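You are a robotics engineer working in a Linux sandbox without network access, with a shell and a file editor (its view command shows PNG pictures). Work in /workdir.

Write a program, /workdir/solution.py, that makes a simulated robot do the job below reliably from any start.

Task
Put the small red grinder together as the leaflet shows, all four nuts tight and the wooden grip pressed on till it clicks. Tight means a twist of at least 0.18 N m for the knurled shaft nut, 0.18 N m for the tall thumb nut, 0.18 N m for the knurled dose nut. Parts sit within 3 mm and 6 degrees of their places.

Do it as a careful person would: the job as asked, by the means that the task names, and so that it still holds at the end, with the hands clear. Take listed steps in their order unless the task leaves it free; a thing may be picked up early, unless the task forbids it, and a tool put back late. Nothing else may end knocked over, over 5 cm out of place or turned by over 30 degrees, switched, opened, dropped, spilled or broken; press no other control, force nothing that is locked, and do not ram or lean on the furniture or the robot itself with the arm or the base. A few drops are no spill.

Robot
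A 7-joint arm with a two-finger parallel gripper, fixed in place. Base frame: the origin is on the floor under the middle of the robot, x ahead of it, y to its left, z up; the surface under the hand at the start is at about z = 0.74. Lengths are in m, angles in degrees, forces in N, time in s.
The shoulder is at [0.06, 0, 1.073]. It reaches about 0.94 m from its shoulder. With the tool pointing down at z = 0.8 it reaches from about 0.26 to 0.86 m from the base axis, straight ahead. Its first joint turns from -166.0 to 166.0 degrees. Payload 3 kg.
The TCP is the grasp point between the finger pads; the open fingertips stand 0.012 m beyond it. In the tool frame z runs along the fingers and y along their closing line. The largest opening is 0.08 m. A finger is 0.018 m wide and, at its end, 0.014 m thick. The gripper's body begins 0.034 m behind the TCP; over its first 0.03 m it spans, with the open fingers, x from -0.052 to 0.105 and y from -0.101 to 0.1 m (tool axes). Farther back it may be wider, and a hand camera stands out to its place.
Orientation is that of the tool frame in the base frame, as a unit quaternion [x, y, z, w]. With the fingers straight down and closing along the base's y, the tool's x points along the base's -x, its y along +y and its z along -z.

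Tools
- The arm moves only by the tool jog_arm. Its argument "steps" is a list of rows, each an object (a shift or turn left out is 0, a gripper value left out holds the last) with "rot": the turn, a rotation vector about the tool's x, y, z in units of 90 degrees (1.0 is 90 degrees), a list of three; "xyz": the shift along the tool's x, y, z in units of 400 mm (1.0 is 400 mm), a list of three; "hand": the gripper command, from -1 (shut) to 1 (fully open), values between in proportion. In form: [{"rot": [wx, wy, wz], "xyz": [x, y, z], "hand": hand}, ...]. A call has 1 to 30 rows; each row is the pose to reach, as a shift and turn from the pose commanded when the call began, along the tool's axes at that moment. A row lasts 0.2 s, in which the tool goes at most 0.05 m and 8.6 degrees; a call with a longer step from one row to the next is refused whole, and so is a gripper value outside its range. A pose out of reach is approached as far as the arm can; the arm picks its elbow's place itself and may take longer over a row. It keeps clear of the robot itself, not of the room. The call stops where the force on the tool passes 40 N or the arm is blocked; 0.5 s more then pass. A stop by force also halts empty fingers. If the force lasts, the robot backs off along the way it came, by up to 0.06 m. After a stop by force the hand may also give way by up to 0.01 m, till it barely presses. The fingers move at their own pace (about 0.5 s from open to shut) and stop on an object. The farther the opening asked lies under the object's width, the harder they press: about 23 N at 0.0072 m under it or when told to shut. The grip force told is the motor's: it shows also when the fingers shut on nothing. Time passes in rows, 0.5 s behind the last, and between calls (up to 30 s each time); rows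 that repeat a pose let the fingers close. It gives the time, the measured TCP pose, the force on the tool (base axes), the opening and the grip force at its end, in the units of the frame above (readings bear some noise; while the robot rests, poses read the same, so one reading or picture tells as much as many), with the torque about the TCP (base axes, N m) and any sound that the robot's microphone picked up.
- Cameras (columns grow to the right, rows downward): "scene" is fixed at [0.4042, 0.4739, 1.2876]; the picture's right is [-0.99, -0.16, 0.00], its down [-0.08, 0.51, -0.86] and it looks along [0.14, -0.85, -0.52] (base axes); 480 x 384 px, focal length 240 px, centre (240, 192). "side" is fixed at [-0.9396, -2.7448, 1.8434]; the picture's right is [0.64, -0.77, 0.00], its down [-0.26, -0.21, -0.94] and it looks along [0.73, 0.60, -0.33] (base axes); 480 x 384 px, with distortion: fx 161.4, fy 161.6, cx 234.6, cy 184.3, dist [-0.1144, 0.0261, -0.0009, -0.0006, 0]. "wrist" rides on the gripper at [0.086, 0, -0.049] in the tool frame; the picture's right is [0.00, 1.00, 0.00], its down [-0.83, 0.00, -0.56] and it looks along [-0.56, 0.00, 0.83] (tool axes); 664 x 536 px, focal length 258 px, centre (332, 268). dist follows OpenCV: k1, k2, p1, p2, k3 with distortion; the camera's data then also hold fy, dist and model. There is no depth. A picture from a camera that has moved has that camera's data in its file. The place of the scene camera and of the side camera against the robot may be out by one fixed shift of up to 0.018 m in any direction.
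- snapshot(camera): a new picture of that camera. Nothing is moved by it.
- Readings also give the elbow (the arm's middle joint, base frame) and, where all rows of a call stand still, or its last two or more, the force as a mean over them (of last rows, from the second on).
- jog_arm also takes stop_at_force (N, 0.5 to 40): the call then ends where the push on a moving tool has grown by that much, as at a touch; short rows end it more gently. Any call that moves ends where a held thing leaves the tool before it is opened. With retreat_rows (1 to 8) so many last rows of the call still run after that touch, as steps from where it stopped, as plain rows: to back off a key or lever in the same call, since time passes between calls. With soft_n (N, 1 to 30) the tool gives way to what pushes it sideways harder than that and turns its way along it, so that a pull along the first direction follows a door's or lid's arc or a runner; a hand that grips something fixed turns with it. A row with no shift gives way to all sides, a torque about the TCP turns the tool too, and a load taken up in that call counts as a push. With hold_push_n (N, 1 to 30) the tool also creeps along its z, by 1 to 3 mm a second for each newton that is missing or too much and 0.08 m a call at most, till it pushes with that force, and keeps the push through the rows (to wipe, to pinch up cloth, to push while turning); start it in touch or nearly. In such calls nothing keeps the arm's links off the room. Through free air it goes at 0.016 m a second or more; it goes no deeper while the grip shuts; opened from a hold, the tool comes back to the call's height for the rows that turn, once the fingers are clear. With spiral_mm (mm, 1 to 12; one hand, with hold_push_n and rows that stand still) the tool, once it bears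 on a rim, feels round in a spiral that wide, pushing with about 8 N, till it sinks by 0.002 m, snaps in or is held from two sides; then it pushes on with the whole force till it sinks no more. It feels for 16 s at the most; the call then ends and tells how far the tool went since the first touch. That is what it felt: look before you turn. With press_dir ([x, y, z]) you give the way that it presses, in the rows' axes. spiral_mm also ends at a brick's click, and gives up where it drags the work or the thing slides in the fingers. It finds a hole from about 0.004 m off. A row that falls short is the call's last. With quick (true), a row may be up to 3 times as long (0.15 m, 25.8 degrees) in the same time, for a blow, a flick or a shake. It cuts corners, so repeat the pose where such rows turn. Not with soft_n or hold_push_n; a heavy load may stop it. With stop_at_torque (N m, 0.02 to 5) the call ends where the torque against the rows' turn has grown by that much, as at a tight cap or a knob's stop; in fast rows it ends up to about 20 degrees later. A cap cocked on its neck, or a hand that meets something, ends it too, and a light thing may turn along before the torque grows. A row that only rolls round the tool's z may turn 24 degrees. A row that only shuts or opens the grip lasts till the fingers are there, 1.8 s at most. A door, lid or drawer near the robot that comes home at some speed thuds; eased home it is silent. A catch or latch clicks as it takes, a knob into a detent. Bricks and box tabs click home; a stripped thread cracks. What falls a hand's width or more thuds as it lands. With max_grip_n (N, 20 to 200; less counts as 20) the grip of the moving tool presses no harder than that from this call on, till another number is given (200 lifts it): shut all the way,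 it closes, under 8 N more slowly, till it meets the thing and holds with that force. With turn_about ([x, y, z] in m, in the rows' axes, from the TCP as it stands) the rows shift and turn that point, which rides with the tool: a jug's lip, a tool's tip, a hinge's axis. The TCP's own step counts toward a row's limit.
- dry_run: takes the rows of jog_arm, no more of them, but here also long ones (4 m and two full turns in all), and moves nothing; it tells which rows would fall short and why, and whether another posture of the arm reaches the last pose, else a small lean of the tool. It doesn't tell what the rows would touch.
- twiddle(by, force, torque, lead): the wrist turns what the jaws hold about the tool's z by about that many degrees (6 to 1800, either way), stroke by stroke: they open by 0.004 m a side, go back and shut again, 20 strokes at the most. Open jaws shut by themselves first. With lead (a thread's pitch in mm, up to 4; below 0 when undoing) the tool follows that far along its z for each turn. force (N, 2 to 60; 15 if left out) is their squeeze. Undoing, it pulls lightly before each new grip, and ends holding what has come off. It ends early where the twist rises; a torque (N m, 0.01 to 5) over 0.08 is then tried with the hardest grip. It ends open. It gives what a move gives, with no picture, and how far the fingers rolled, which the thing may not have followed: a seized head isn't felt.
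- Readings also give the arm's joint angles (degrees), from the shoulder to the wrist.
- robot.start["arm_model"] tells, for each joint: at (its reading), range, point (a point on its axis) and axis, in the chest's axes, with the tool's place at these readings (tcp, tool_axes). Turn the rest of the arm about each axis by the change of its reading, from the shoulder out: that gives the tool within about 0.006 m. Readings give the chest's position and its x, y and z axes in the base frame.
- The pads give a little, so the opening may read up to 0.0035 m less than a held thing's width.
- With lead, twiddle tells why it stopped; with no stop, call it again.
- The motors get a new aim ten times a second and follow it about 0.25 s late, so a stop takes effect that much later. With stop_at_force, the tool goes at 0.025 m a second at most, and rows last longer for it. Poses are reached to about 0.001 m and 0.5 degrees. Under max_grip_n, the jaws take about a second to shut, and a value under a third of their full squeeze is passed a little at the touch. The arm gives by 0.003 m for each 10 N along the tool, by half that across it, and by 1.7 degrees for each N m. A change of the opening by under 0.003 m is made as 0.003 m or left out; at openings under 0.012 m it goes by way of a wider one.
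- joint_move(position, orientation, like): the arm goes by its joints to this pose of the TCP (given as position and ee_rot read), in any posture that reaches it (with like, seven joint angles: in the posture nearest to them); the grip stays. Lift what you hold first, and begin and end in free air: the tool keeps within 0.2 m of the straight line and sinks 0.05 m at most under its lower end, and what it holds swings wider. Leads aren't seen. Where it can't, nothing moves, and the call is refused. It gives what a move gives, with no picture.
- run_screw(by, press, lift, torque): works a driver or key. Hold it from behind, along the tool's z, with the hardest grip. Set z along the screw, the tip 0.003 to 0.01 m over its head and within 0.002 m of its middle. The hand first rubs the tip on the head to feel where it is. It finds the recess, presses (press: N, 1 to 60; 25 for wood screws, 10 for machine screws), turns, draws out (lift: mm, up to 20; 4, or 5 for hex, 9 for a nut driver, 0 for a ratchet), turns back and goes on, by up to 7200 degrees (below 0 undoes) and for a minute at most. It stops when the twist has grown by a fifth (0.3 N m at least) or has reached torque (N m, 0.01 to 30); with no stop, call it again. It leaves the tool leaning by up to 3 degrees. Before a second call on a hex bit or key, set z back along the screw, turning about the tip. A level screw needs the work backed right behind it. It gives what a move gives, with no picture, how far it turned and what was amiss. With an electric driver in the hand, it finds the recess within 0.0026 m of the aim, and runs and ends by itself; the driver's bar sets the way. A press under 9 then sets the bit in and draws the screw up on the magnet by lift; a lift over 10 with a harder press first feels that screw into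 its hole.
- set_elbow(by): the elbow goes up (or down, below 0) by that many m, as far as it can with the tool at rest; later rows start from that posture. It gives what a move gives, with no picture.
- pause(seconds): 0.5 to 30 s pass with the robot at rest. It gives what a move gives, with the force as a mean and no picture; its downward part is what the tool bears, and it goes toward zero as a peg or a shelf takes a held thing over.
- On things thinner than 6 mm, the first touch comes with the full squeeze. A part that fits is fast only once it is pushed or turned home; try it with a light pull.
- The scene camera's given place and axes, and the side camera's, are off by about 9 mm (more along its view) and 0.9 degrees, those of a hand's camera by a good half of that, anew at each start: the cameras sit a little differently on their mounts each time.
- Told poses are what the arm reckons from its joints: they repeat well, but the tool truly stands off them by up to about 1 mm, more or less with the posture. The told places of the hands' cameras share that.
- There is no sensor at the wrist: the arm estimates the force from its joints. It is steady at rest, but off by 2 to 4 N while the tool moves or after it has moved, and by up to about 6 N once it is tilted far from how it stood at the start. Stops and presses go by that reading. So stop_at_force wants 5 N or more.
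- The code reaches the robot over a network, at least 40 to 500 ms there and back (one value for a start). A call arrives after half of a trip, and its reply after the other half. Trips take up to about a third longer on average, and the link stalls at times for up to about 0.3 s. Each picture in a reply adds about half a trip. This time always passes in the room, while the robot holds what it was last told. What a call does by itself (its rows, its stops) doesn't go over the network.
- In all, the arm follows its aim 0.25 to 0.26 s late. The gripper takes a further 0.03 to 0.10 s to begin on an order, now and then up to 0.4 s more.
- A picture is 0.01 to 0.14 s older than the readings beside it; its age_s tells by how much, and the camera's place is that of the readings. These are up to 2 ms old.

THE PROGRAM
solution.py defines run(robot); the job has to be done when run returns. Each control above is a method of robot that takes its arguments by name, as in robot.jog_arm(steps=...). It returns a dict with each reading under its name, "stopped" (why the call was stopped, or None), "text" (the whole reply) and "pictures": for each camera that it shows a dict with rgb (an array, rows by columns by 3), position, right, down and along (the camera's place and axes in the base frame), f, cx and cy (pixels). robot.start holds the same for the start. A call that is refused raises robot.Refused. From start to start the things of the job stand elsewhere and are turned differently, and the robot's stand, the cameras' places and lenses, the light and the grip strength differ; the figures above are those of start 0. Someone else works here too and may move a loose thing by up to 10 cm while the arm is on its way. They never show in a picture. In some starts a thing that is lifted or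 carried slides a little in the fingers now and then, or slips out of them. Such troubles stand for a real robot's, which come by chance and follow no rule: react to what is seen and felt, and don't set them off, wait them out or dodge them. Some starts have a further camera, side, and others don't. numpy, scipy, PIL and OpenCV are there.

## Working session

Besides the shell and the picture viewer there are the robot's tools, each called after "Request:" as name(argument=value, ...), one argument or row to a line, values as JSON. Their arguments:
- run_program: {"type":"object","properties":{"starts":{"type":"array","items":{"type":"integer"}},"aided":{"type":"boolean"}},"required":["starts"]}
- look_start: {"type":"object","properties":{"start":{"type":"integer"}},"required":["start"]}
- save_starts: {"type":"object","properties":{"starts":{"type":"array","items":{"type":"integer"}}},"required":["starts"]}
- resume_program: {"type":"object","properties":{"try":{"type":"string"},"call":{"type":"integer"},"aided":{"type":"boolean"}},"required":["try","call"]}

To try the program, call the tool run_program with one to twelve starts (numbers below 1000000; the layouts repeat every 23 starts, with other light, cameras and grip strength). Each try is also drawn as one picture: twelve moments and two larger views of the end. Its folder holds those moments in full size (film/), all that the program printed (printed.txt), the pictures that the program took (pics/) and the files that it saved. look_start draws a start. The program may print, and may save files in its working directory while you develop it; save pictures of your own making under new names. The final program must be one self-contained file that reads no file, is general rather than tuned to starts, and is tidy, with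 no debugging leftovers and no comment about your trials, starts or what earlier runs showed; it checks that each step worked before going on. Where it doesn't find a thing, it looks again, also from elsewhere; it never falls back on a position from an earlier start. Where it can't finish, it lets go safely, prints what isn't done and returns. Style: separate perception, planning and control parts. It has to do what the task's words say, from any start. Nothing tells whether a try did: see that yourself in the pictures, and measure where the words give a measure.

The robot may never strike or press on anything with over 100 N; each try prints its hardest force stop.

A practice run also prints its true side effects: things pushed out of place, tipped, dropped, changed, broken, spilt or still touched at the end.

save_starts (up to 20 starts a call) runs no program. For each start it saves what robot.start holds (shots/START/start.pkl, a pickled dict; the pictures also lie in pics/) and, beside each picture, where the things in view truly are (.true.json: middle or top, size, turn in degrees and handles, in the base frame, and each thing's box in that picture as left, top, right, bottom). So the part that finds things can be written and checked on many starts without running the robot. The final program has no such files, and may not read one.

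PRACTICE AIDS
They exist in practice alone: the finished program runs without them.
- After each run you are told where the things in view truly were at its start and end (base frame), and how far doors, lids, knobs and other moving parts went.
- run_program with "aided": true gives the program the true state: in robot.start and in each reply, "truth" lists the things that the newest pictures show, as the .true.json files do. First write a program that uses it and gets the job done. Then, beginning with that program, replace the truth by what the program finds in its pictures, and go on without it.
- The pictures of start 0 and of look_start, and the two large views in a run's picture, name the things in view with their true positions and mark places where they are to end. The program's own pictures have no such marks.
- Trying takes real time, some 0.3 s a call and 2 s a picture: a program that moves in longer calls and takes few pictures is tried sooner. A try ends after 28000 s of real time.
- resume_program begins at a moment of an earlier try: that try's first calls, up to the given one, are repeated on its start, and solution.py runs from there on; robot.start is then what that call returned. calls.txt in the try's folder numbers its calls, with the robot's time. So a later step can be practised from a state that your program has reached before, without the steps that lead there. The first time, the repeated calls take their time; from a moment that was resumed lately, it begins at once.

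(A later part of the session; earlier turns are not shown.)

```bash
cd /workdir && cat src/c_view.py src/d_find.py
```

```text
# ======================================================================================
# Perception
# ======================================================================================

class Mount:
    """Where the wrist camera sits: as told against the tool, and how far the truth is from that."""

    def __init__(self):
        self.samples = []
        self.told = np.eye(4)
        self.error = np.eye(4)

    def note(self, tool, camera):
        self.samples.append(inverse(tool) @ camera)
        stack = np.array(self.samples)
        self.told = frame(np.median(stack[:, :3, 3], axis=0), Rotation.from_matrix(stack[:, :3, :3]).mean().as_matrix())

    @property
    def true(self):
        return self.told @ self.error


class View:
    """One picture of the wrist camera."""

    def __init__(self, picture, tool, opening, mount):
        self.focal = float(picture["f"])
        self.centre = np.array([picture["cx"], picture["cy"]]) - 0.5
        self.lens = np.array([[self.focal, 0, self.centre[0]], [0, self.focal, self.centre[1]], Z])
        self.rgb = np.ascontiguousarray(picture["rgb"], np.uint8)
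        if picture.get("dist") is not None:
            lens = self.lens @ np.diag([1, picture.get("fy", self.focal) / self.focal, 1])
            self.rgb = cv2.undistort(self.rgb, lens, np.array(picture["dist"], float), None, self.lens)
        left, _, right = np.linalg.svd(np.c_[picture["right"], picture["down"], picture["along"]])
        self.told = frame(picture["position"], left @ right)
        self.opening = opening
        self.mount = mount
        self.tints = {}
        self.masks = {}
        mount.note(tool, self.told)

    @property
    def camera(self):
        return self.told @ self.mount.error

    @property
    def tool(self):
        return self.told @ inverse(self.mount.told)

    @property
    @functools.lru_cache(maxsize=6)
    def tones(self):
        """The picture on a scale on which grain is about even from dark to light."""
        return cv2.GaussianBlur(np.sqrt(self.rgb.astype(np.float32) + 8), (0, 0), 0.6)

    def grain(self):
        return grain_field(self.tones)

    def from_tool(self):
        """The same picture with the tool's frame for the world."""
        view = copy.copy(self)
        view.told, view.masks = self.mount.told, {}
        return view

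    def pixels(self, in_camera):
        return self.focal * in_camera[..., :2] / np.maximum(in_camera[..., 2:], 1e-3) + self.centre

    def project(self, points):
        return self.pixels(apply(inverse(self.camera), points))

    def paint(self, canvas, shape, pose):
        """Fills the shape's silhouette on the canvas."""
        for solid in shape.solids:
            points = apply(inverse(self.camera) @ pose, solid.hull())
            if points[:, 2].max() > 0.01:
                hull = cv2.convexHull(np.clip(self.pixels(points[points[:, 2] > 0.01]), -4000, 4000).astype(np.float32))
                cv2.fillConvexPoly(canvas, np.round(hull * 8).astype(np.int32), 1, shift=3)
        return canvas

    def clear(self):
        """The pixels that the hand does not cover."""
        in_sight = Shape(HAND.solids[0], *finger_blocks(self.opening, self.opening))
        hand = self.paint(np.zeros(self.rgb.shape[:2], np.uint8), in_sight, self.tool)
        reach = 5 if self.mount.error[:3, 3].any() else 51
        clear = 1 - cv2.dilate(hand, np.ones((reach, reach), np.uint8))
        clear[:3], clear[-3:], clear[:, :3], clear[:, -3:] = 0, 0, 0, 0
        return clear

    def shows(self, pixels):
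        return sample(self.clear, pixels, cv2.INTER_NEAREST) > 0

    def uncovered(self, screens):
        """The pixels that neither the hand nor the given (shape, pose) pairs cover."""
        free = self.clear.copy()
        for shape, pose in screens:
            key = shape, pose.tobytes()
            if key not in self.masks:
                self.masks[key] = np.packbits(self.paint(np.zeros_like(free), shape, pose), axis=1)
            free &= ~np.unpackbits(self.masks[key], axis=1, count=free.shape[1])
        return free

    def over_table(self, body):
        """The pixels that show the table's top, short of its edges, or the grinder."""
        camera, (rows, columns) = inverse(body) @ self.camera, np.indices(self.clear.shape)
        rays = np.dstack([columns, rows, np.ones_like(rows)]) @ (camera[:3, :3] @ np.linalg.inv(self.lens)).T
        x, y = np.moveaxis(camera[:2, 3] - camera[2, 3] * rays[..., :2] / np.minimum(rays[..., 2:], -1e-6), 2, 0)
        inside = (x > TOP_LOW[0] - 0.1) & (x < TOP_HIGH[0] - 7 * MM) & (np.abs(y) < TOP_HIGH[1] - 7 * MM)
        return inside | (self.uncovered([(BODY.shape, body)]) < self.clear)

    def tint(self, name, body):
        """How well each pixel has the named colour (0 to 255), judged against that of the table's top."""
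        if name not in self.tints:
            logs = np.log(cv2.GaussianBlur(self.rgb.astype(np.float32), (0, 0), 0.7) + 8)
            mix = np.float32([[0, 1, 0], [1, -1, 0], [0, -1, 1]])
            cells = np.mgrid[TOP_LOW[0] + 0.1:TOP_HIGH[0]:0.01, TOP_LOW[1]:TOP_HIGH[1]:0.01, 0:1].reshape(3, -1).T
            pixels = self.project(apply(body, cells))
            pixels = pixels[sample(self.uncovered([(BODY.shape, body)]), pixels, cv2.INTER_NEAREST) > 0]
            table = np.median((sample(logs, pixels) if len(pixels) else logs[0]) @ mix.T, axis=0)
            middle, width = np.float32(TINTS[name])
            off = cv2.transform(logs, np.c_[mix, -table - middle] / width[:, None])
            off = cv2.transform(off * off, np.ones((1, 3)))
            self.tints[name] = (255 / (1 + off * off * off)).astype(np.uint8)
        return self.tints[name]


def sample(image, pixels, interpolation=cv2.INTER_LINEAR):
    """The image at the given pixel places; 0 outside it."""
    pixels = np.clip(pixels, -9999, 9999).astype(np.float32)
    if pixels.size == 0:
        return np.zeros(pixels.shape[:-1] + image.shape[2:], image.dtype)
    grids = [pixels] if pixels.ndim == 3 else np.array_split(pixels[None], 1 + len(pixels) // 30000, axis=1)
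    values = np.hstack([cv2.remap(image, grid, None, interpolation) for grid in grids])
    return values.reshape(pixels.shape[:-1] + image.shape[2:])


def screened(points, eye, screens):
    """Which points the (shape, pose) pairs hide from the eye."""
    hidden = np.zeros(len(points), bool)
    for (shape, pose), some in itertools.product(screens, batches(len(points), 4000)):
        local = inverse(pose)
        hidden[some] |= shape.hides(apply(local, points[some]), apply(local, eye))
    return hidden


def visible_outline(view, shape, pose, screens=(), spacing=3.0):
    """The shape's visible edge points in the camera's frame, with their pixels and picture normals."""
    placed = inverse(view.camera) @ pose
    distance = np.linalg.norm(apply(placed, shape.middle))
    points, ways = shape.outline(inverse(placed)[:3, 3], spacing * distance / view.focal)
    in_camera = apply(placed, points)
    pixels = view.pixels(in_camera)
    ways = view.pixels(apply(placed, points + ways * 1e-4)) - pixels
    keep = view.shows(pixels) & (in_camera[:, 2] > 0.02)
    keep[keep] = ~screened(apply(pose, points[keep]), view.camera[:3, 3], screens)
    return in_camera[keep], pixels[keep], unit(np.c_[-ways[:, 1], ways[:, 0]])[keep]


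def edge_offsets(view, pixels, normals, reach):
    """How far along the normals the picture's edges lie from the pixels, and how much to trust each."""
    ticks = np.arange(-reach - 1, reach + 1.01, 0.25)
    across = pixels[:, None] + ticks[:, None] * normals[:, None]
    along = np.c_[-normals[:, 1], normals[:, 0]][:, None]
    profile = sum(sample(view.tones, across + side * along, cv2.INTER_CUBIC) for side in (-1, 0, 1)) / 3
    slope = np.linalg.norm(profile[:, 4:] - profile[:, :-4], axis=2)
    ticks = ticks[3:-3]
    before, here, after = slope[:, :-2], slope[:, 1:-1], slope[:, 2:]
    merit = np.where((here >= before) & (here > after), np.minimum(here, 3), 0) * np.exp(-(ticks / reach) ** 2)
    best = np.arange(len(pixels)), merit.argmax(axis=1)
    bend = before[best] - 2 * here[best] + after[best] - 1e-9
    offsets = ticks[best[1]] + 0.25 * np.clip(0.5 * (before[best] - after[best]) / bend, -1, 1)
    return offsets, np.clip((here[best] - 0.2) / 0.6, 0, 1) * (merit[best] > 0)


def fit(shape, pose, views, spread, reaches=(4, 2.5, 1.5), screens=(), axes=(np.eye(3),) * 2, mount_spread=None):
    """Moves the pose till the shape's edges lie on those of the views.

    spread is the doubt about the three shifts and three turns along the two sets of axes; 0 holds one fast.
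    With mount_spread the camera's mount is fitted as well.
    """
    spread = np.r_[spread, np.zeros(6) if mount_spread is None else mount_spread]
    moved = np.zeros(12)
    for reach in reaches:
        slopes, offsets, trust = [], [], []
        for view in views:
            points, pixels, normals = visible_outline(view, shape, pose, screens)
            if not len(points):
                continue
            pull = view.focal / points[:, 2:] * np.c_[normals, -(normals * points[:, :2]).sum(axis=1) / points[:, 2]]
            world_pull = pull @ view.camera[:3, :3].T
            lever = apply(view.camera, points) - pose[:3, 3]
            slopes.append(np.c_[world_pull @ axes[0], np.cross(lever, world_pull) @ axes[1], -pull, -np.cross(points, pull)])
            offset, weight = edge_offsets(view, pixels, normals, reach)
            offsets.append(offset)
            trust.append(weight)
        if not slopes:
            break
        slopes, offsets, trust = np.vstack(slopes) * spread, np.concatenate(offsets), np.concatenate(trust)
        step = np.zeros(12)
        for width in (0.8, 0.6, 0.45, 0.3, 0.25, 0.25):
            weighted = slopes.T * trust / (1 + ((offsets - slopes @ step) / (width * reach)) ** 2)
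            step = np.linalg.solve(weighted @ slopes + np.eye(12), weighted @ offsets - moved)
        moved += step
        step *= spread
        pose = nudged(pose, np.r_[axes[0] @ step[:3], axes[1] @ step[3:6]])
        if mount_spread is not None:
            views[0].mount.error = views[0].mount.error @ frame(step[6:9], turn(step[9:]))
    return pose


def grain_field(tones):
    """Edge directions as doubled-angle vectors whose length saturates with contrast."""
    dx, dy = cv2.Sobel(tones, cv2.CV_32F, 1, 0, scale=0.125), cv2.Sobel(tones, cv2.CV_32F, 0, 1, scale=0.125)
    add = np.ones((1, 3), np.float32)
    xx, yy, xy = cv2.transform(dx * dx, add), cv2.transform(dy * dy, add), cv2.transform(dx * dy, add)
    return np.dstack([xx - yy, 2 * xy]) / (xx + yy + 0.3 ** 2)[..., None]


def doubled(normals):
    return np.stack([normals[..., 0] ** 2 - normals[..., 1] ** 2, 2 * normals[..., 0] * normals[..., 1]], axis=-1)


class Chart:
    """A level grid of cells, onto which pictures are laid flat."""

    def __init__(self, pose, low, high, cell):
        self.pose = pose @ frame((low[0], low[1], 0))
        self.cell = cell
        self.size = tuple(int((top - bottom) / cell) + 1 for bottom, top in zip(low, high))

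    def place(self, column, row):
        return apply(self.pose, np.stack([column, row, 0 * row], axis=-1) * self.cell)

    def window(self, middle, reach):
        """The part of the chart about a point, and the slices of its cells."""
        middle = apply(inverse(self.pose), middle)[:2]
        low = np.clip((middle - reach) // self.cell, 0, np.array(self.size) - 8).astype(int)
        high = np.clip((middle + reach) // self.cell, low + 8, self.size).astype(int)
        return (Chart(self.pose, low * self.cell, (high - 0.5) * self.cell, self.cell),
                (slice(low[1], high[1]), slice(low[0], high[0])))

    def lay(self, view, image, height):
        """The image as it would lie on the plane at that height over the chart."""
        placed = inverse(view.camera) @ shifted(self.pose, height * Z)
        plane = np.c_[placed[:3, :2] * self.cell, placed[:3, 3]]
        flat = cv2.warpPerspective(image, view.lens @ plane, self.size, flags=cv2.INTER_LINEAR | cv2.WARP_INVERSE_MAP)
        flat[plane[2, 0] * np.arange(self.size[0]) + plane[2, 1] * np.arange(self.size[1])[:, None] < -plane[2, 2]] = 0
        return flat

    def ring_score(self, view, radius, height):
        """For each cell, how much of a circle of that radius and height shows around it."""
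        grain = grain_field(self.lay(view, view.tones, height)) * self.lay(view, view.clear, height)[..., None]
        reach = int(radius / self.cell) + 3
        rows, columns = np.mgrid[-reach:reach + 1, -reach:reach + 1]
        band = np.exp(-(np.hypot(rows, columns) - radius / self.cell) ** 2)
        kernel = band / band.sum() * np.exp(2j * np.arctan2(rows, columns))
        return sum(cv2.filter2D(layer, -1, np.float32(weights), borderType=cv2.BORDER_CONSTANT)
                   for layer, weights in zip(cv2.split(grain), (kernel.real, kernel.imag)))

    def peaks(self, score, count, apart):
        """The places of the best scores that lie so far apart and come near the very best."""
        score, least = score.copy(), 0.35 * score.max()
        for _ in range(count):
            _, best, _, (column, row) = cv2.minMaxLoc(score)
            if best <= least:
                return
            cv2.circle(score, (column, row), int(apart / self.cell), -9, -1)
            yield self.place(column, row)


def support(shape, pose, view, screens=(), spacing=3.0):
    """How well the picture bears out each visible edge point of the shape, from -1 to 1."""
    _, pixels, normals = visible_outline(view, shape, pose, screens, spacing)
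    return (sample(view.grain, pixels) * doubled(normals)).sum(axis=1)


def mean_support(shape, pose, views, screens=(), spacing=3.0):
    edges = np.concatenate([support(shape, pose, view, screens, spacing) for view in views])
    return edges.sum() / (len(edges) + 10)


def find_body(view):
    """The grinder's pose, if the view shows its round top and the doser beside it."""
    chart = Chart(frame(TABLE * Z), (-0.4, -0.9), (0.9, 0.9), 2 * MM)
    best, found = 0.4, None
    for place in chart.peaks(chart.ring_score(view, 66.8 * MM, 145 * MM), 4, 20 * MM):
        guesses = np.array([frame(place, turn(Z * yaw * DEG)) for yaw in range(0, 360, 3)])
        scores = sweep(BODY.shape, guesses, [view], 6 * MM)
        pose = fit(BODY.shape, guesses[scores.argmax()], [view], np.r_[6 * MM, 6 * MM, 5 * MM, 0, 0, 3 * DEG],
                   (5, 4, 3, 2, 1.5))
        edges = support(BODY.shape, pose, view)
        if edges.sum() / (len(edges) + 60) > best:
            best, found = edges.sum() / (len(edges) + 60), pose
    return found


def find_easels(body, views):
    """The two easels behind the grinder: the leaflet's faces it, the other is seen from behind."""
    found = []
    for place, yaw in (((-200, 340, 0), 0), ((-420, -120, 0), 180)):
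        pose = body @ frame(np.array(place) * MM, turn(Z * yaw * DEG))
        for shift, count, swing in ((9 * MM, 11, 2 * DEG), (3 * MM, 4, 0.5 * DEG)):
            guesses = neighbours(pose, shift, count, np.arange(-6, 7) * swing)
            pose = guesses[sweep(EASEL.shape, guesses, views, shift, [(BODY.shape, body)]).argmax()]
        found.append(Thing(EASEL, pose))
    return found


def neighbours(pose, step, count, yaws):
    """The pose shifted over a level grid and turned about the upright through its origin."""
    ticks = np.arange(-count, count + 1) * step
    poses = np.array([frame(pose[:3, 3], turn(Z * yaw) @ pose[:3, :3]) for yaw in yaws]).repeat(len(ticks) ** 2, axis=0)
    poses[:, :2, 3] += np.tile(list(itertools.product(ticks, ticks)), (len(yaws), 1))
    return poses


def sweep(shape, poses, views, blur, screens=(), eye=10 * Z):
    """How well the views bear out the shape's outline, as it shows from the eye, at each of many like poses."""
    middle = poses[len(poses) // 2]
    points, ways = shape.outline(apply(inverse(middle), eye), max(shape.span / 8, 2.5 * MM))
    points, ways = np.float32(np.c_[points, np.ones(len(points))].T), np.float32(ways.T)
    scores = np.zeros(len(poses))
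    for view in views:
        distance = np.linalg.norm(apply(middle, shape.middle) - view.camera[:3, 3])
        blurry = cv2.GaussianBlur(view.grain * view.uncovered(screens)[..., None], (0, 0),
                                  0.5 * blur * view.focal / distance)
        for some in batches(len(poses), 500):
            onto = np.float32(view.lens @ (inverse(view.camera) @ poses[some])[:, :3])
            u, v, depth = (onto @ points).transpose(1, 0, 2)
            du, dv, deeper = (onto[..., :3] @ ways).transpose(1, 0, 2)
            u, v = u / np.maximum(depth, 1e-3), v / np.maximum(depth, 1e-3)
            du, dv = du - u * deeper, dv - v * deeper
            grain = sample(blurry, np.dstack([u, v]))
            match = (grain[..., 0] * (dv * dv - du * du) - grain[..., 1] * 2 * du * dv) / (du * du + dv * dv + 1e-9)
            scores[some] += (match * (depth > 0)).mean(axis=1)
    return scores


class Search:
    """Looks for things on a part of the table in a set of views."""

    def __init__(self, body, views, low=TOP_LOW, high=TOP_HIGH):
        self.body = body
        self.views = views
        self.chart = Chart(body, low, high, 1.6 * MM)

    def promise(self, kind, rest, known):
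        """For each cell, how much it looks like the place of such a thing at that rest."""
        masks = [(thing.shape, thing.pose) for thing in known
                 if thing.kind.tint == kind.tint or thing.shape.high[2] > 40 * MM]
        height = apply(rest, kind.shape.middle)[2]
        first, second = np.zeros((2,) + self.chart.size[::-1], np.float32)
        for view in self.views:
            chart, cells = self.chart.window(view.camera[:3, 3] + 0.2 * view.camera[:3, 2], 0.27)
            tint = chart.lay(view, view.tint(kind.tint, self.body) * view.uncovered(masks), height) / np.float32(255)
            score = blurred(tint, 0.45 * kind.shape.span / chart.cell)
            rings = [chart.ring_score(view, radius, z) for radius, z in top_circles(kind, rest) if score.max() > 0.1]
            if rings:
                score *= 0.15 + np.mean(rings, axis=0)
            second[cells] = np.maximum(second[cells], np.minimum(first[cells], score))
            first[cells] = np.maximum(first[cells], score)
        return first + second

    def best_views(self, shape, pose, screens, count=3, share=0.3):
        """The views that show the most of the shape, and from the nearest."""
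        points = apply(pose, shape.skin(shape.span / 2))
        merits = []
        for view in self.views:
            seen = view.shows(view.project(points))
            seen[seen] = ~screened(points[seen], view.camera[:3, 3], screens)
            merits.append(seen.mean() ** 3 / max(np.linalg.norm(view.camera[:3, 3] - points.mean(axis=0)), 3 * shape.span) ** 2)
        return [self.views[index] for index in np.argsort(merits)[::-1][:count] if merits[index] > share * max(merits) > 0]

    def examine(self, kind, rest, place, known):
        """Fits the thing about a place; gives its score and pose."""
        shape = kind.shape
        screens = [(thing.shape, thing.pose) for thing in known if thing.shape.high[2] > 25 * MM]
        views = self.best_views(shape, frame(place) @ rest, screens)
        if not views:
            return 0.0, None
        lying = abs(rest[2, 2]) < 0.7
        folds = 1 if lying else kind.folds
        step = max(shape.span / 14, 1.5 * MM) * (1.4 if lying else 1)
        yaws = np.arange(0, 360 / folds, 10 if lying else 6) * DEG if folds else [0]
        beneath = [thing.shape.solids[0].bounds()[1][2] for thing in known if thing.shape.high[2] < 25 * MM
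                   and thing.shape.distance(apply(inverse(thing.pose), place + MM * Z)) < 6 * MM]
        guesses = np.vstack([neighbours(frame(place + lift * Z), step, 4, yaws) @ rest
                             for lift in [0] + [share * max(beneath) for share in (0.5, 1) if beneath]])
        pose = guesses[sweep(shape, guesses, views, step).argmax()]
        pose = settle(kind, pose, views, screens, step, (3, 2.5, 2, 1.5))
        if not kind.holds:
            pose = self.by_brackets(kind, pose, screens)
        if any(overlap(shape, pose, thing) > 0.4 for thing in known):
            return 0.0, None
        return likeness(kind, pose, views, self.body, screens), pose

    def by_brackets(self, kind, pose, screens):
        """A fixture's pose, slid and turned till its brackets match too; its long or round middle matches anyhow."""
        views = self.best_views(kind.shape, pose, screens, 6, 0.1)
        for steps in ([(0, shift * MM, 0) for shift in range(-36, 37, 3)], [(0, 0, yaw * DEG) for yaw in range(-90, 90, 2)]) * 2:
            pose = max((pose @ frame((x, y, 0), turn(Z * yaw)) for x, y, yaw in steps),
                       key=lambda guess: sum(support(kind.shape, guess, view).sum() for view in views))
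        return settle(kind, pose, views, screens, 2 * MM, (3, 2, 1.5))

    def find(self, kind, known):
        """The score and pose of the best match of that kind apart from the known things."""
        best = 0.0, None
        for rest in map(kind.resting, (0, 85, 180)[:1 + kind.rolls + (kind.rolls > kind.reversible)]):
            for place in self.chart.peaks(self.promise(kind, rest, known), 4, 0.7 * kind.shape.span):
                match = self.examine(kind, rest, place, known)
                best = max(best, match, key=lambda entry: entry[0])
                if match[0] > 0.7:
                    break
        return best


def settle(kind, pose, views, screens, doubt, reaches):
    """Fits a thing that is at rest: standing flat, lying, or leaning on something."""
    lying, leaning = abs(pose[2, 2]) < 0.7, abs(pose[2, 2]) < 0.999
    slopes = (6, 5 * bool(kind.folds)) if lying else (3, 3) if leaning else (0.7, 0.7)
    spread = np.r_[doubt, doubt, (3 if kind.rolls or leaning else 0.7) * MM, np.radians([*slopes, 5 * bool(lying or kind.folds)])]
    return fit(kind.shape, pose, views, spread, reaches, screens, [turn(Z * (heading(pose[:3, 2]) + np.pi / 2))] * 2)


def aligned(kind, pose, views, screens=()):
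    """The pose turned about the thing's own axis to where its lugs, vanes or blades show best."""
    if kind.folds < 2:
        return pose
    marks = Shape(*(solid for solid in kind.shape.solids if isinstance(solid, Block)))
    spins = np.arange(-180, 180, 2.5 * kind.folds) / kind.folds
    poses = [pose @ frame(rotation=turn(Z * spin * DEG)) for spin in spins]
    scores = [mean_support(marks, spun, views, [(kind.shape, spun), *screens], 1.5) for spun in poses]
    return poses[np.argmax(scores + 0.06 * (spins == 0))]


def facing(pose, views, screens):
    """The housing's pose, turned by half a turn if the red arrow on its shoulder shows that it faces the other way."""
    votes = 0.0
    for view, side in itertools.product(views, (1, -1)):
        points = apply(pose, side * 31 * MM * level(np.radians([0, 22, -22])).T + 34.3 * MM * Z)
        pixels = view.project(points)
        if view.shows(pixels).all() and not screened(points, view.camera[:3, 3], [(HOUSING.shape, pose), *screens]).any():
            redness = np.log(sample(view.rgb, pixels) + 8.0) @ [1, -1, 0]
            votes += side * (redness[0] - redness[1:].max() - 0.19)
    return pose @ frame(rotation=turn(Z * np.pi * (votes < -0.1)))


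def blurred(image, width):
    shrink = max(1, int(width / 4))
    small = cv2.resize(image, None, fx=1 / shrink, fy=1 / shrink, interpolation=cv2.INTER_AREA)
    return cv2.resize(cv2.GaussianBlur(small, (0, 0), width / shrink, borderType=cv2.BORDER_CONSTANT), image.shape[::-1])


def top_circles(kind, rest):
    """The radii and heights of the level circles that show from above at that rest."""
    if abs(rest[2, 2]) < 0.9:
        return []
    end = int(rest[2, 2] > 0)
    circles = [(radii[end], solid.z[end]) for solid in kind.shape.solids
               if isinstance(solid, Round) and not solid.at.any() and "bt"[end] in solid.rims
               for radii in (solid.radius, solid.bore) if radii[end] > 0]
    return [(radius, apply(rest, z * Z)[2]) for radius, z in circles]


def overlap(shape, pose, thing):
    """The share of the shape's surface that lies within the thing or on its surface."""
    if np.linalg.norm(apply(pose, shape.middle) - thing.middle) > shape.span + thing.shape.span:
        return 0.0
    return np.mean(thing.shape.distance(apply(inverse(thing.pose) @ pose, shape.skin(shape.span / 5))) < 0.7 * MM)


def likeness(kind, pose, views, body, screens=()):
    """How well edges, colour and texture in the views bear out such a thing at that pose; about 1 at best."""
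    edges, inside, outside, texture = [], [], [], []
    for view in views:
        edges.append(support(kind.shape, pose, view, screens))
        tint = view.tint(kind.tint, body) / np.float32(255)
        silhouette = view.paint(np.zeros_like(view.clear), kind.shape, pose)
        free = view.uncovered(screens) > 0
        inside.append(tint[(silhouette > 0) & free])
        outside.append(tint[(cv2.dilate(silhouette, np.ones((7, 7))) > silhouette) & free])
        lines = np.zeros_like(silhouette)
        lines[tuple(np.round(visible_outline(view, kind.shape, pose, (), 1.0)[1]).astype(int).T[::-1])] = 1
        texture.append(np.linalg.norm(view.grain[(silhouette > cv2.dilate(lines, np.ones((3, 3)))) & free], axis=1))
    edge, inside, outside, texture = (np.concatenate(values).sum() / (len(np.concatenate(values)) + 5)
                                      for values in (edges, inside, outside, texture))
    score = edge * (1 + 0.5 * (inside - outside)) * min(1.0, inside / 0.45)
    return score * np.interp(texture, *kind.textures[int(pose[2, 2] < 0)])
```

```bash
cd /workdir && cat src/d_gone.py src/d_know.py
```

```text
def directions(step):
    """Slopes and headings of directions that lie about a step apart all over the sphere."""
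    return [(slope, azimuth) for slope in np.linspace(0, np.pi, round(np.pi / step) + 1) for azimuth in
            np.linspace(0, 2 * np.pi, max(1, round(2 * np.pi * np.sin(slope) / step)), endpoint=False)]


@functools.lru_cache(maxsize=None)
def aspects(kind):
    """Rotations for all the ways in which a thing can lie; sides to see it from, and its outline from each."""
    spins = np.arange(0, 360 / kind.folds, 30 if kind.folds < 6 else 20) * DEG if kind.folds else [0]
    rotations = np.array([turn(Z * azimuth) @ turn(Y * slope) @ turn(Z * spin)
                          for slope, azimuth in directions(15 * DEG) for spin in spins])
    sides = np.array([np.sin(slope) * level(azimuth) + np.cos(slope) * Z for slope, azimuth in directions(12 * DEG)])
    shape, outlines = kind.shape, []
    for side in sides:
        points, ways = shape.outline(shape.middle + 0.25 * side, shape.span / 16)
        outlines.append(np.array([points - shape.middle, ways])[:, np.linspace(0, len(points) - 1, 64).astype(int)])
    return rotations, sides, np.array(outlines)


class Rummage(Search):
    """Looks for a thing that has fallen, and may lie any way up and on or against anything."""

    def __init__(self, body, views, kind, known):
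        super().__init__(body, views)
        self.kind = kind
        self.known = [thing for thing in known if thing.kind is not NEXT_TABLE]
        self.screens = [(thing.shape, thing.pose) for thing in self.known
                        if thing.shape.high[2] > 25 * MM and thing.kind is not GLASS]

    def unexplained(self, view):
        """The picture's edges, less those of the known things."""
        explained = 1 - view.uncovered([(thing.shape, thing.pose) for thing in self.known if thing.loose or thing.kind is EASEL])
        for thing in self.known:
            others = [screen for screen in self.screens if screen[1] is not thing.pose]
            explained[tuple(np.round(visible_outline(view, thing.shape, thing.pose, others, 1.5)[1]).astype(int).T[::-1])] = 1
        return np.linalg.norm(view.grain, axis=2) * (1 - cv2.dilate(explained, np.ones((5, 5))))

    def tinted(self, view):
        """How well each pixel or a neighbour has its colour, from 0 to 1."""
        return cv2.dilate(view.tint(self.kind.tint, self.body), np.ones((5, 5))) * view.clear / np.float32(255)

    def perches(self):
        """Points at which its middle may be: a little over the table or over a known thing."""
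        span = self.kind.shape.span
        step = max(span / 5, 5 * MM)
        cells = np.mgrid[TOP_LOW[0]:TOP_HIGH[0]:step, TOP_LOW[1]:TOP_HIGH[1]:step, 0:1].reshape(3, -1).T
        floors = np.vstack([apply(self.body, cells)] + [apply(thing.pose, thing.shape.skin(step))
                                                        for thing in self.known if thing.kind is not EASEL])
        points = np.vstack([floors + share * span * Z for share in (0.3, 0.7)])
        points = points[np.unique(np.round(points / step), axis=0, return_index=True)[1]]
        return points[BODY.shape.distance(apply(inverse(self.body), points)) > 2 * MM]

    def traces(self, count):
        """The places about which the views show the most of its colour and of unexplained edges."""
        points, span = self.perches(), self.kind.shape.span
        alike = [(thing.shape, thing.pose) for thing in self.known if thing.kind.tint == self.kind.tint]
        sums, weights = np.zeros((2, len(points)))
        for view in self.views:
            bare = view.uncovered(alike) * np.float32(0.15 * (self.kind.tint != "steel"))
            signs = (np.maximum(0, self.unexplained(view) - 0.3) + bare) * self.tinted(view)
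            summed = cv2.integral(signs * view.over_table(self.body))
            pixels, size = view.project(points), span * view.focal / np.linalg.norm(points - view.camera[:3, 3], axis=1)
            seen = view.shows(pixels)
            seen[seen] = ~screened(points[seen], view.camera[:3, 3], self.screens)
            for share in (0.45, 0.85):
                (left, top), (right, bottom) = (np.clip(pixels[seen] + 1 + side * share * size[seen, None], 0,
                                                        view.clear.shape[::-1]).astype(int).T for side in (-1, 1))
                inside = summed[bottom, right] - summed[bottom, left] - summed[top, right] + summed[top, left]
                sums[seen] += np.sqrt(np.maximum(inside, 0)) / share / span
            weights[seen] += size[seen] / span
        scores, places = sums / (weights + 800), []
        for _ in range(count):
            places.append(points[scores.argmax()])
            scores[np.linalg.norm(points - places[-1], axis=1) < max(span, 20 * MM)] = 0
        return places

    def guesses(self, middle, step, views, count):
        """Poses within three steps of a place that the views bear out, the best first, no two alike."""
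        shape, (rotations, sides, outlines) = self.kind.shape, aspects(self.kind)
        grid = np.array(list(itertools.product(range(-3, 4), repeat=3)))
        places = middle + step * grid[np.linalg.norm(grid, axis=1) < 3.5]
        scores = np.zeros((len(places), len(rotations)))
        for view in views:
            eye = view.camera[:3, 3] - middle
            points, ways = outlines[(eye @ rotations @ sides.T).argmax(axis=1)].swapaxes(0, 1) @ rotations.swapaxes(1, 2)
            pixels = view.project(middle + points)
            along = np.float32(doubled(unit(view.project(middle + points + 1e-4 * ways) - pixels)))
            along -= 0.7 * along.mean(axis=1, keepdims=True)
            hidden = screened(middle + points[:, ::4].reshape(-1, 3), view.camera[:3, 3], self.screens)
            along *= ~hidden.reshape(len(points), -1, 1).repeat(4, axis=1)
            grain = cv2.GaussianBlur(view.grain * self.tinted(view)[..., None], (0, 0),
                                     0.5 * step * view.focal / np.linalg.norm(eye))
            for row, shift in zip(scores, view.project(places) - view.project(middle)):
                row -= np.einsum("ijk,ijk->i", sample(grain, np.float32(pixels + shift)), along)
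        depths = (rotations[:, 2] @ (shape.skin(shape.span / 5) - shape.middle).T).min(axis=1)
        scores[places[:, 2:] + depths < TABLE - step - 0.1 * shape.span] = -np.inf
        for _ in range(count):
            place, best = np.unravel_index(scores.argmax(), scores.shape)
            yield frame(places[place] - rotations[best] @ shape.middle, rotations[best])
            scores[:, rotations[:, :, 2] @ rotations[best, :, 2] > 0.9] = -np.inf

    def refine(self, pose, views):
        """Fits a rough pose; gives the pose, its score and how much of the views' edges it explains."""
        kind, shape = self.kind, self.kind.shape
        spread = np.r_[[shape.span / 8] * 3, 8 * DEG, 8 * DEG, 8 * DEG * bool(kind.folds)]
        pose = fit(shape, pose, views, spread, (7, 5, 4, 3, 2), self.screens, (np.eye(3), pose[:3, :3]))
        if kind.folds:
            pose = max((pose @ frame(rotation=turn(Z * spin * DEG)) for spin in range(0, 360 // kind.folds, 6)),
                       key=lambda spun: mean_support(shape, spun, views))
        pose = fit(shape, pose, views, spread, (4, 3, 2, 1.5), self.screens, (np.eye(3), pose[:3, :3]))
        score = likeness(kind, pose, views, self.body, self.screens) * self.poise(pose)
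        return pose, score, sum(support(shape, pose, view, self.screens).sum() for view in views)

    def poise(self, pose):
        """How well the table and the known things would bear it at that pose: 0 if it floats or reaches into them."""
        points = apply(pose, self.kind.shape.skin(2 * MM))
        gaps = np.min([points[:, 2] - TABLE] + [thing.shape.distance(apply(inverse(thing.pose), points))
                                                for thing in self.known], axis=0)
        sunk = points[:, 2].min() < TABLE - 5 * MM or np.mean(gaps < -2 * MM) > 0.08 or np.mean(gaps < 0.7 * MM) > 0.5
        overboard = (np.abs(apply(inverse(self.body) @ pose, self.kind.centre)[:2]) > TOP_HIGH).any()
        if sunk or overboard or gaps.min() > 4 * MM:
            return 0.0
        feet = cv2.convexHull(np.float32(points[gaps < max(0.0, gaps.min()) + 2.5 * MM, :2] / MM))
        inside = cv2.pointPolygonTest(feet, tuple(apply(pose, self.kind.centre)[:2] / MM), True)
        return float(np.interp(inside, (-8, -2), (0.65, 1)))

    def match(self, place):
        """The score and pose of the best match about a place."""
        shape, found = self.kind.shape, []
        for step in np.maximum(shape.span / np.array([6, 12]), 2 * MM):
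            views = self.best_views(shape, frame(place - shape.middle), self.screens)
            if not views:
                return 0.0, None
            guesses = list(self.guesses(place, step, views, 3))
            found += [self.refine(pose, views) for pose in guesses]
            pose, score, _ = max(found, key=lambda entry: entry[1] * entry[2])
            place = apply(pose if score > 0.4 else guesses[0], shape.middle)
        return score, pose

    def suspects(self):
        """The few best matches that lie apart, the best first."""
        found = []
        for score, pose in sorted(map(self.match, self.traces(7)), key=lambda entry: -entry[0]):
            thing = Thing(self.kind, pose, loose=True) if score > 0.17 else None
            if thing and all(np.linalg.norm(thing.middle - other.middle) > 15 * MM for other in found):
                found.append(thing)
        return found[:3]


class Group:
    """Things that are fitted to the pictures as one, given in the frame of the first."""

    def __init__(self, things):
        self.members = [(thing.shape, inverse(things[0].pose) @ thing.pose) for thing in things]
        self.middle = apply(inverse(things[0].pose), things[-1].middle)

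    def outline(self, eye, step):
        found = []
        for member in self.members:
            shape, pose = member
            points, ways = shape.outline(apply(inverse(pose), eye), step)
            points = apply(pose, points)
            seen = ~screened(points, eye, [other for other in self.members if other is not member])
            found.append((points[seen], ways[seen] @ pose[:3, :3].T))
        return tuple(map(np.vstack, zip(*found)))


class Imprint:
    """The edges that one picture shows of a thing, which are followed more surely than those of its drawing."""

    def __init__(self, kind, pose, view):
        shape, back = kind.shape, inverse(pose) @ view.camera
        self.middle, self.span = shape.middle, shape.span
        found = [(*visible_outline(view, shape, pose, spacing=2), 2.5, 0.4)]
        if kind is not GLASS:
            skin = shape.skin(max(shape.span / 24, 0.7 * MM))
            points = apply(inverse(back), skin[~shape.hides(skin, back[:3, 3])])
            pixels = view.pixels(points)
            grain = sample(view.grain, pixels)
            marks = np.flatnonzero(view.shows(pixels) & (np.linalg.norm(grain, axis=1) > 0.7))
            marks = marks[::1 + len(marks) // 400]
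            normals = level(np.arctan2(grain[marks, 1], grain[marks, 0]) / 2)[:2].T
            found.append((points[marks], pixels[marks], normals, 1.0, 0.75))
        edges = []
        for points, pixels, normals, reach, least in found:
            shifts = edge_offsets(view, pixels, normals, reach)[0][:, None] * normals
            shown = (sample(view.grain, pixels + shifts) * doubled(normals)).sum(axis=1) > least
            points[:, :2] += shifts * points[:, 2:] / view.focal
            edges.append((apply(back, points[shown]), (normals[shown, ::-1] * [1, -1]) @ back[:3, :2].T))
        self.edges = tuple(map(np.vstack, zip(*edges)))

    def outline(self, eye, step):
        return self.edges


class Load(Thing):
    """A thing in the fingers, with its pose in the tool's frame. It is first seen just as it has been gripped."""

    def __init__(self, kind, pose, view):
        super().__init__(kind, pose)
        self.opening = view.opening
        self.spins = bool(kind.folds) and self.opening > 8 * MM
        views = [view.from_tool()]
        ray = unit((self.middle - views[0].camera[:3, 3]) * [1, 0, 1])
        spread = np.r_[0.15 * MM, 0.4 * MM, MM, 0.2 * DEG, 0.2 * DEG, 2 * DEG * self.spins]
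        self.move(fit(self.shape, self.spun(self.shape, views), views, spread, (4, 3, 2.5, 2),
                      axes=(np.array([ray, Y, np.cross(ray, Y)]).T, pose[:3, :3])))
        self.imprint = Imprint(kind, self.pose, views[0])

    def spun(self, shape, views):
        """Its pose, turned about its own axis as far as the views show."""
        spins = np.arange(-18, 19, 1.5) * DEG if self.spins else np.zeros(1)
        poses = np.array([self.pose @ frame(rotation=turn(Z * spin)) for spin in spins])
        return poses[np.argmax(sweep(shape, poses, views, 0.8 * MM, eye=views[0].camera[:3, 3]) - np.abs(spins) / 10)]

    def track(self, view):
        """Follows it if it has slid along the pads or turned between them; gives how well it shows."""
        views, pad = [view.from_tool()], frame(PAD_MIDDLE * Z)
        slides = np.array(list(itertools.product(np.arange(-6, 7, 1.5) * MM, np.arange(-10, 11) * MM, np.arange(-30, 31, 3) * DEG)))
        slid = np.array([pad @ frame((x, 0, z), turn(Y * swing)) for x, z, swing in slides]) @ inverse(pad) @ self.pose
        scores = sweep(self.imprint, slid, views, 0.8 * MM) - np.abs(slides) @ [10, 3, 0.2]
        spread = np.r_[MM, 0.3 * MM, 1.5 * MM, 0.5 * DEG, 1.5 * DEG, (2 if self.spins else 0.5) * DEG]
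        best = mean_support(self.imprint, self.pose, views) + 0.08, self.pose
        for guess in (self.pose, self.spun(self.imprint, views), slid[scores.argmax()]):
            pose = fit(self.imprint, guess, views, spread, (2.5, 2, 1.5, 1.5), axes=(np.eye(3), np.c_[X, Y, guess[:3, 2]]))
            sideways = abs((apply(pose, self.shape.middle) - self.middle)[0])
            best = max(best, (mean_support(self.imprint, pose, views) - 20 * sideways, pose), key=lambda entry: entry[0])
        self.move(best[1])
        return best[0]


class Bench:
    """What is known of the things on the table."""

    def __init__(self, body):
        self.body = Thing(BODY, body)
        self.things = [self.body]
        self.surveyed = False
        self.fitted = {}
        self.missing = list(INVENTORY)
        self.fallen = set()
        self.clue = None
        self.decoys = []

    def loose(self, kind):
        return [thing for thing in self.things if thing.loose and thing.kind is kind]

    def screens(self, thing=None):
        return [(other.shape, other.pose) for other in self.things if other is not thing and other.high[2] > TABLE + 25 * MM]

    def calibrate(self, views):
        """Finds how the camera sits on the hand, and with that the grinder's pose, from views all round it."""
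        pose, mount = frame(np.r_[self.body.pose[:2, 3], TABLE], self.body.pose[:3, :3]), views[0].mount
        guesses = np.vstack([neighbours(shifted(pose, lift * Z), 4 * MM, 8, np.radians([-3, 0, 3]))
                             for lift in np.arange(-20, 21, 4) * MM])
        seen = np.array([guesses[sweep(BODY.shape, guesses, [view], 4 * MM, eye=view.camera[:3, 3]).argmax()] for view in views])
        slopes = np.array([np.c_[X, Y, -view.camera[:3, :3]] for view in views])
        offsets, trust = seen[:, :3, 3] - pose[:3, 3], np.ones(len(views))
        for _ in range(8):
            weighted = np.vstack(slopes * trust[:, None, None]).T
            shifts = np.linalg.solve(weighted @ np.vstack(slopes) + 0.02 * np.eye(5), weighted @ offsets.ravel())
            trust = 1 / (1 + np.sum((slopes @ shifts - offsets) ** 2, axis=1) / (5 * MM) ** 2)
        pose = shifted(pose, np.r_[shifts[:2], 0])
        mount.error = mount.error @ frame(shifts[2:])
        for reaches in ((8, 6, 4, 3, 2), (4, 3, 2, 1.5, 1.2)):
            pose = fit(BODY.shape, pose, views, np.r_[5 * MM, 5 * MM, 0, 0, 0, 2 * DEG], reaches,
                       mount_spread=np.r_[[4 * MM] * 3, [0.5 * DEG] * 3])
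        self.body.move(pose)
        return mean_support(BODY.shape, self.body.pose, views)

    def search(self, views, least, about=None):
        """Looks for the missing things that have not fallen, all over the table or about a point."""
        low, high = TOP_LOW, TOP_HIGH
        if about is not None:
            middle = apply(inverse(self.body.pose), about)[:2]
            low, high = np.clip([middle - 0.2, middle + 0.2], TOP_LOW, TOP_HIGH)
        search = Search(self.body.pose, views, low, high)
        for kind in sorted((kind for kind in self.missing if kind not in self.fallen), key=INVENTORY.index):
            known = self.things + [decoy for decoy in self.decoys if decoy.kind is kind and least < 0.5]
            score, pose = search.find(kind, known)
            if score >= least:
                self.add(kind, pose)

    def add(self, kind, pose):
        self.missing.remove(kind)
        self.things.append(max(Thing(kind, pose).versions(), key=lambda version: version.pose[2, 2]))
        self.things[-1].loose = bool(kind.holds)

    def drop(self, thing):
        """Notes that a thing has fallen from its pose, so that it may be anywhere and any way up."""
        self.things = [other for other in self.things if other is not thing]
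        self.missing.append(thing.kind)
        self.fallen.add(thing.kind)
        self.clue = thing.middle

    def lose(self, thing):
        self.things.remove(thing)
        self.missing.append(thing.kind)
        self.decoys.append(thing)

    def confirm(self, thing, views):
        """Measures a loose thing anew; tells whether it is there, or None if the views do not show its place."""
        screens, points = self.screens(thing), thing.points() + 3 * MM * Z
        views = [view for view in views if np.mean(view.shows(view.project(points))
                                                   & ~screened(points, view.camera[:3, 3], screens)) > 0.6]
        if not views:
            return None
        if thing.low[2] > TABLE + 14 * MM and BODY.shape.distance(apply(inverse(self.body.pose), thing.middle)) < 0.12:
            there = self.inspect(thing, views, 0)
        else:
            pose = settle(thing.kind, thing.pose, views, screens, 2 * MM, (5, 4, 3, 2, 1.5))
            there = bool(likeness(thing.kind, pose, views, self.body.pose, screens) >= 0.3
                         or mean_support(thing.shape, pose, views, screens) > 0.55)
            thing.move(pose if there else thing.pose)
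        if there and thing.kind is HOUSING:
            thing.move(facing(thing.pose, views, screens))
        return there

    def review(self, views, about):
        """Checks the loose things near a point and follows those that have moved; tells whether none has."""
        near = [thing for thing in self.things if thing.loose and np.linalg.norm(thing.middle - about) < 0.16 + thing.shape.span]
        gone = [thing for thing in near if self.confirm(thing, views) is False]
        for thing in gone:
            self.lose(thing)
        if gone:
            self.search(views, 0.5, about)
            self.clue = about
        return not gone

    def sighted_body(self, views, screens):
        """The grinder's pose as these views show it, which takes up the arm's small errors in this posture."""
        return fit(Group([self.body, *self.fitted.values()]), self.body.pose, views, np.r_[[MM] * 3, [0.15 * DEG] * 3],
                   (4, 3, 2, 1.5), screens)

    def inspect(self, part, views, rise):
        """Measures a part that should be on the grinder, or up to so far above; tells whether it shows there."""
        kind = part.kind
        seen = self.sighted_body(views, [(part.shape, part.pose)]) @ inverse(self.body.pose)
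        screens = [(thing.shape, seen @ thing.pose) for thing in (self.body, *self.fitted.values())
                   if thing.kind is not GLASS and thing is not part]
        spread = np.r_[1.5 * MM, 1.5 * MM, 1.5 * MM, 2 * DEG, 2 * DEG, 4 * DEG * bool(kind.folds)]
        found = []
        for lift in np.arange(0, rise + 5 * MM, 5 * MM):
            pose = fit(part.shape, shifted(seen @ part.pose, lift * Z), views, spread, (6, 5, 4, 3, 2, 1.5), screens)
            found.append((mean_support(part.shape, pose, views, screens), pose))
            if found[-1][0] > 0.5:
                break
        score, pose = max(found, key=lambda entry: entry[0])
        part.move(inverse(seen) @ pose)
        return bool(score > 0.33)
```

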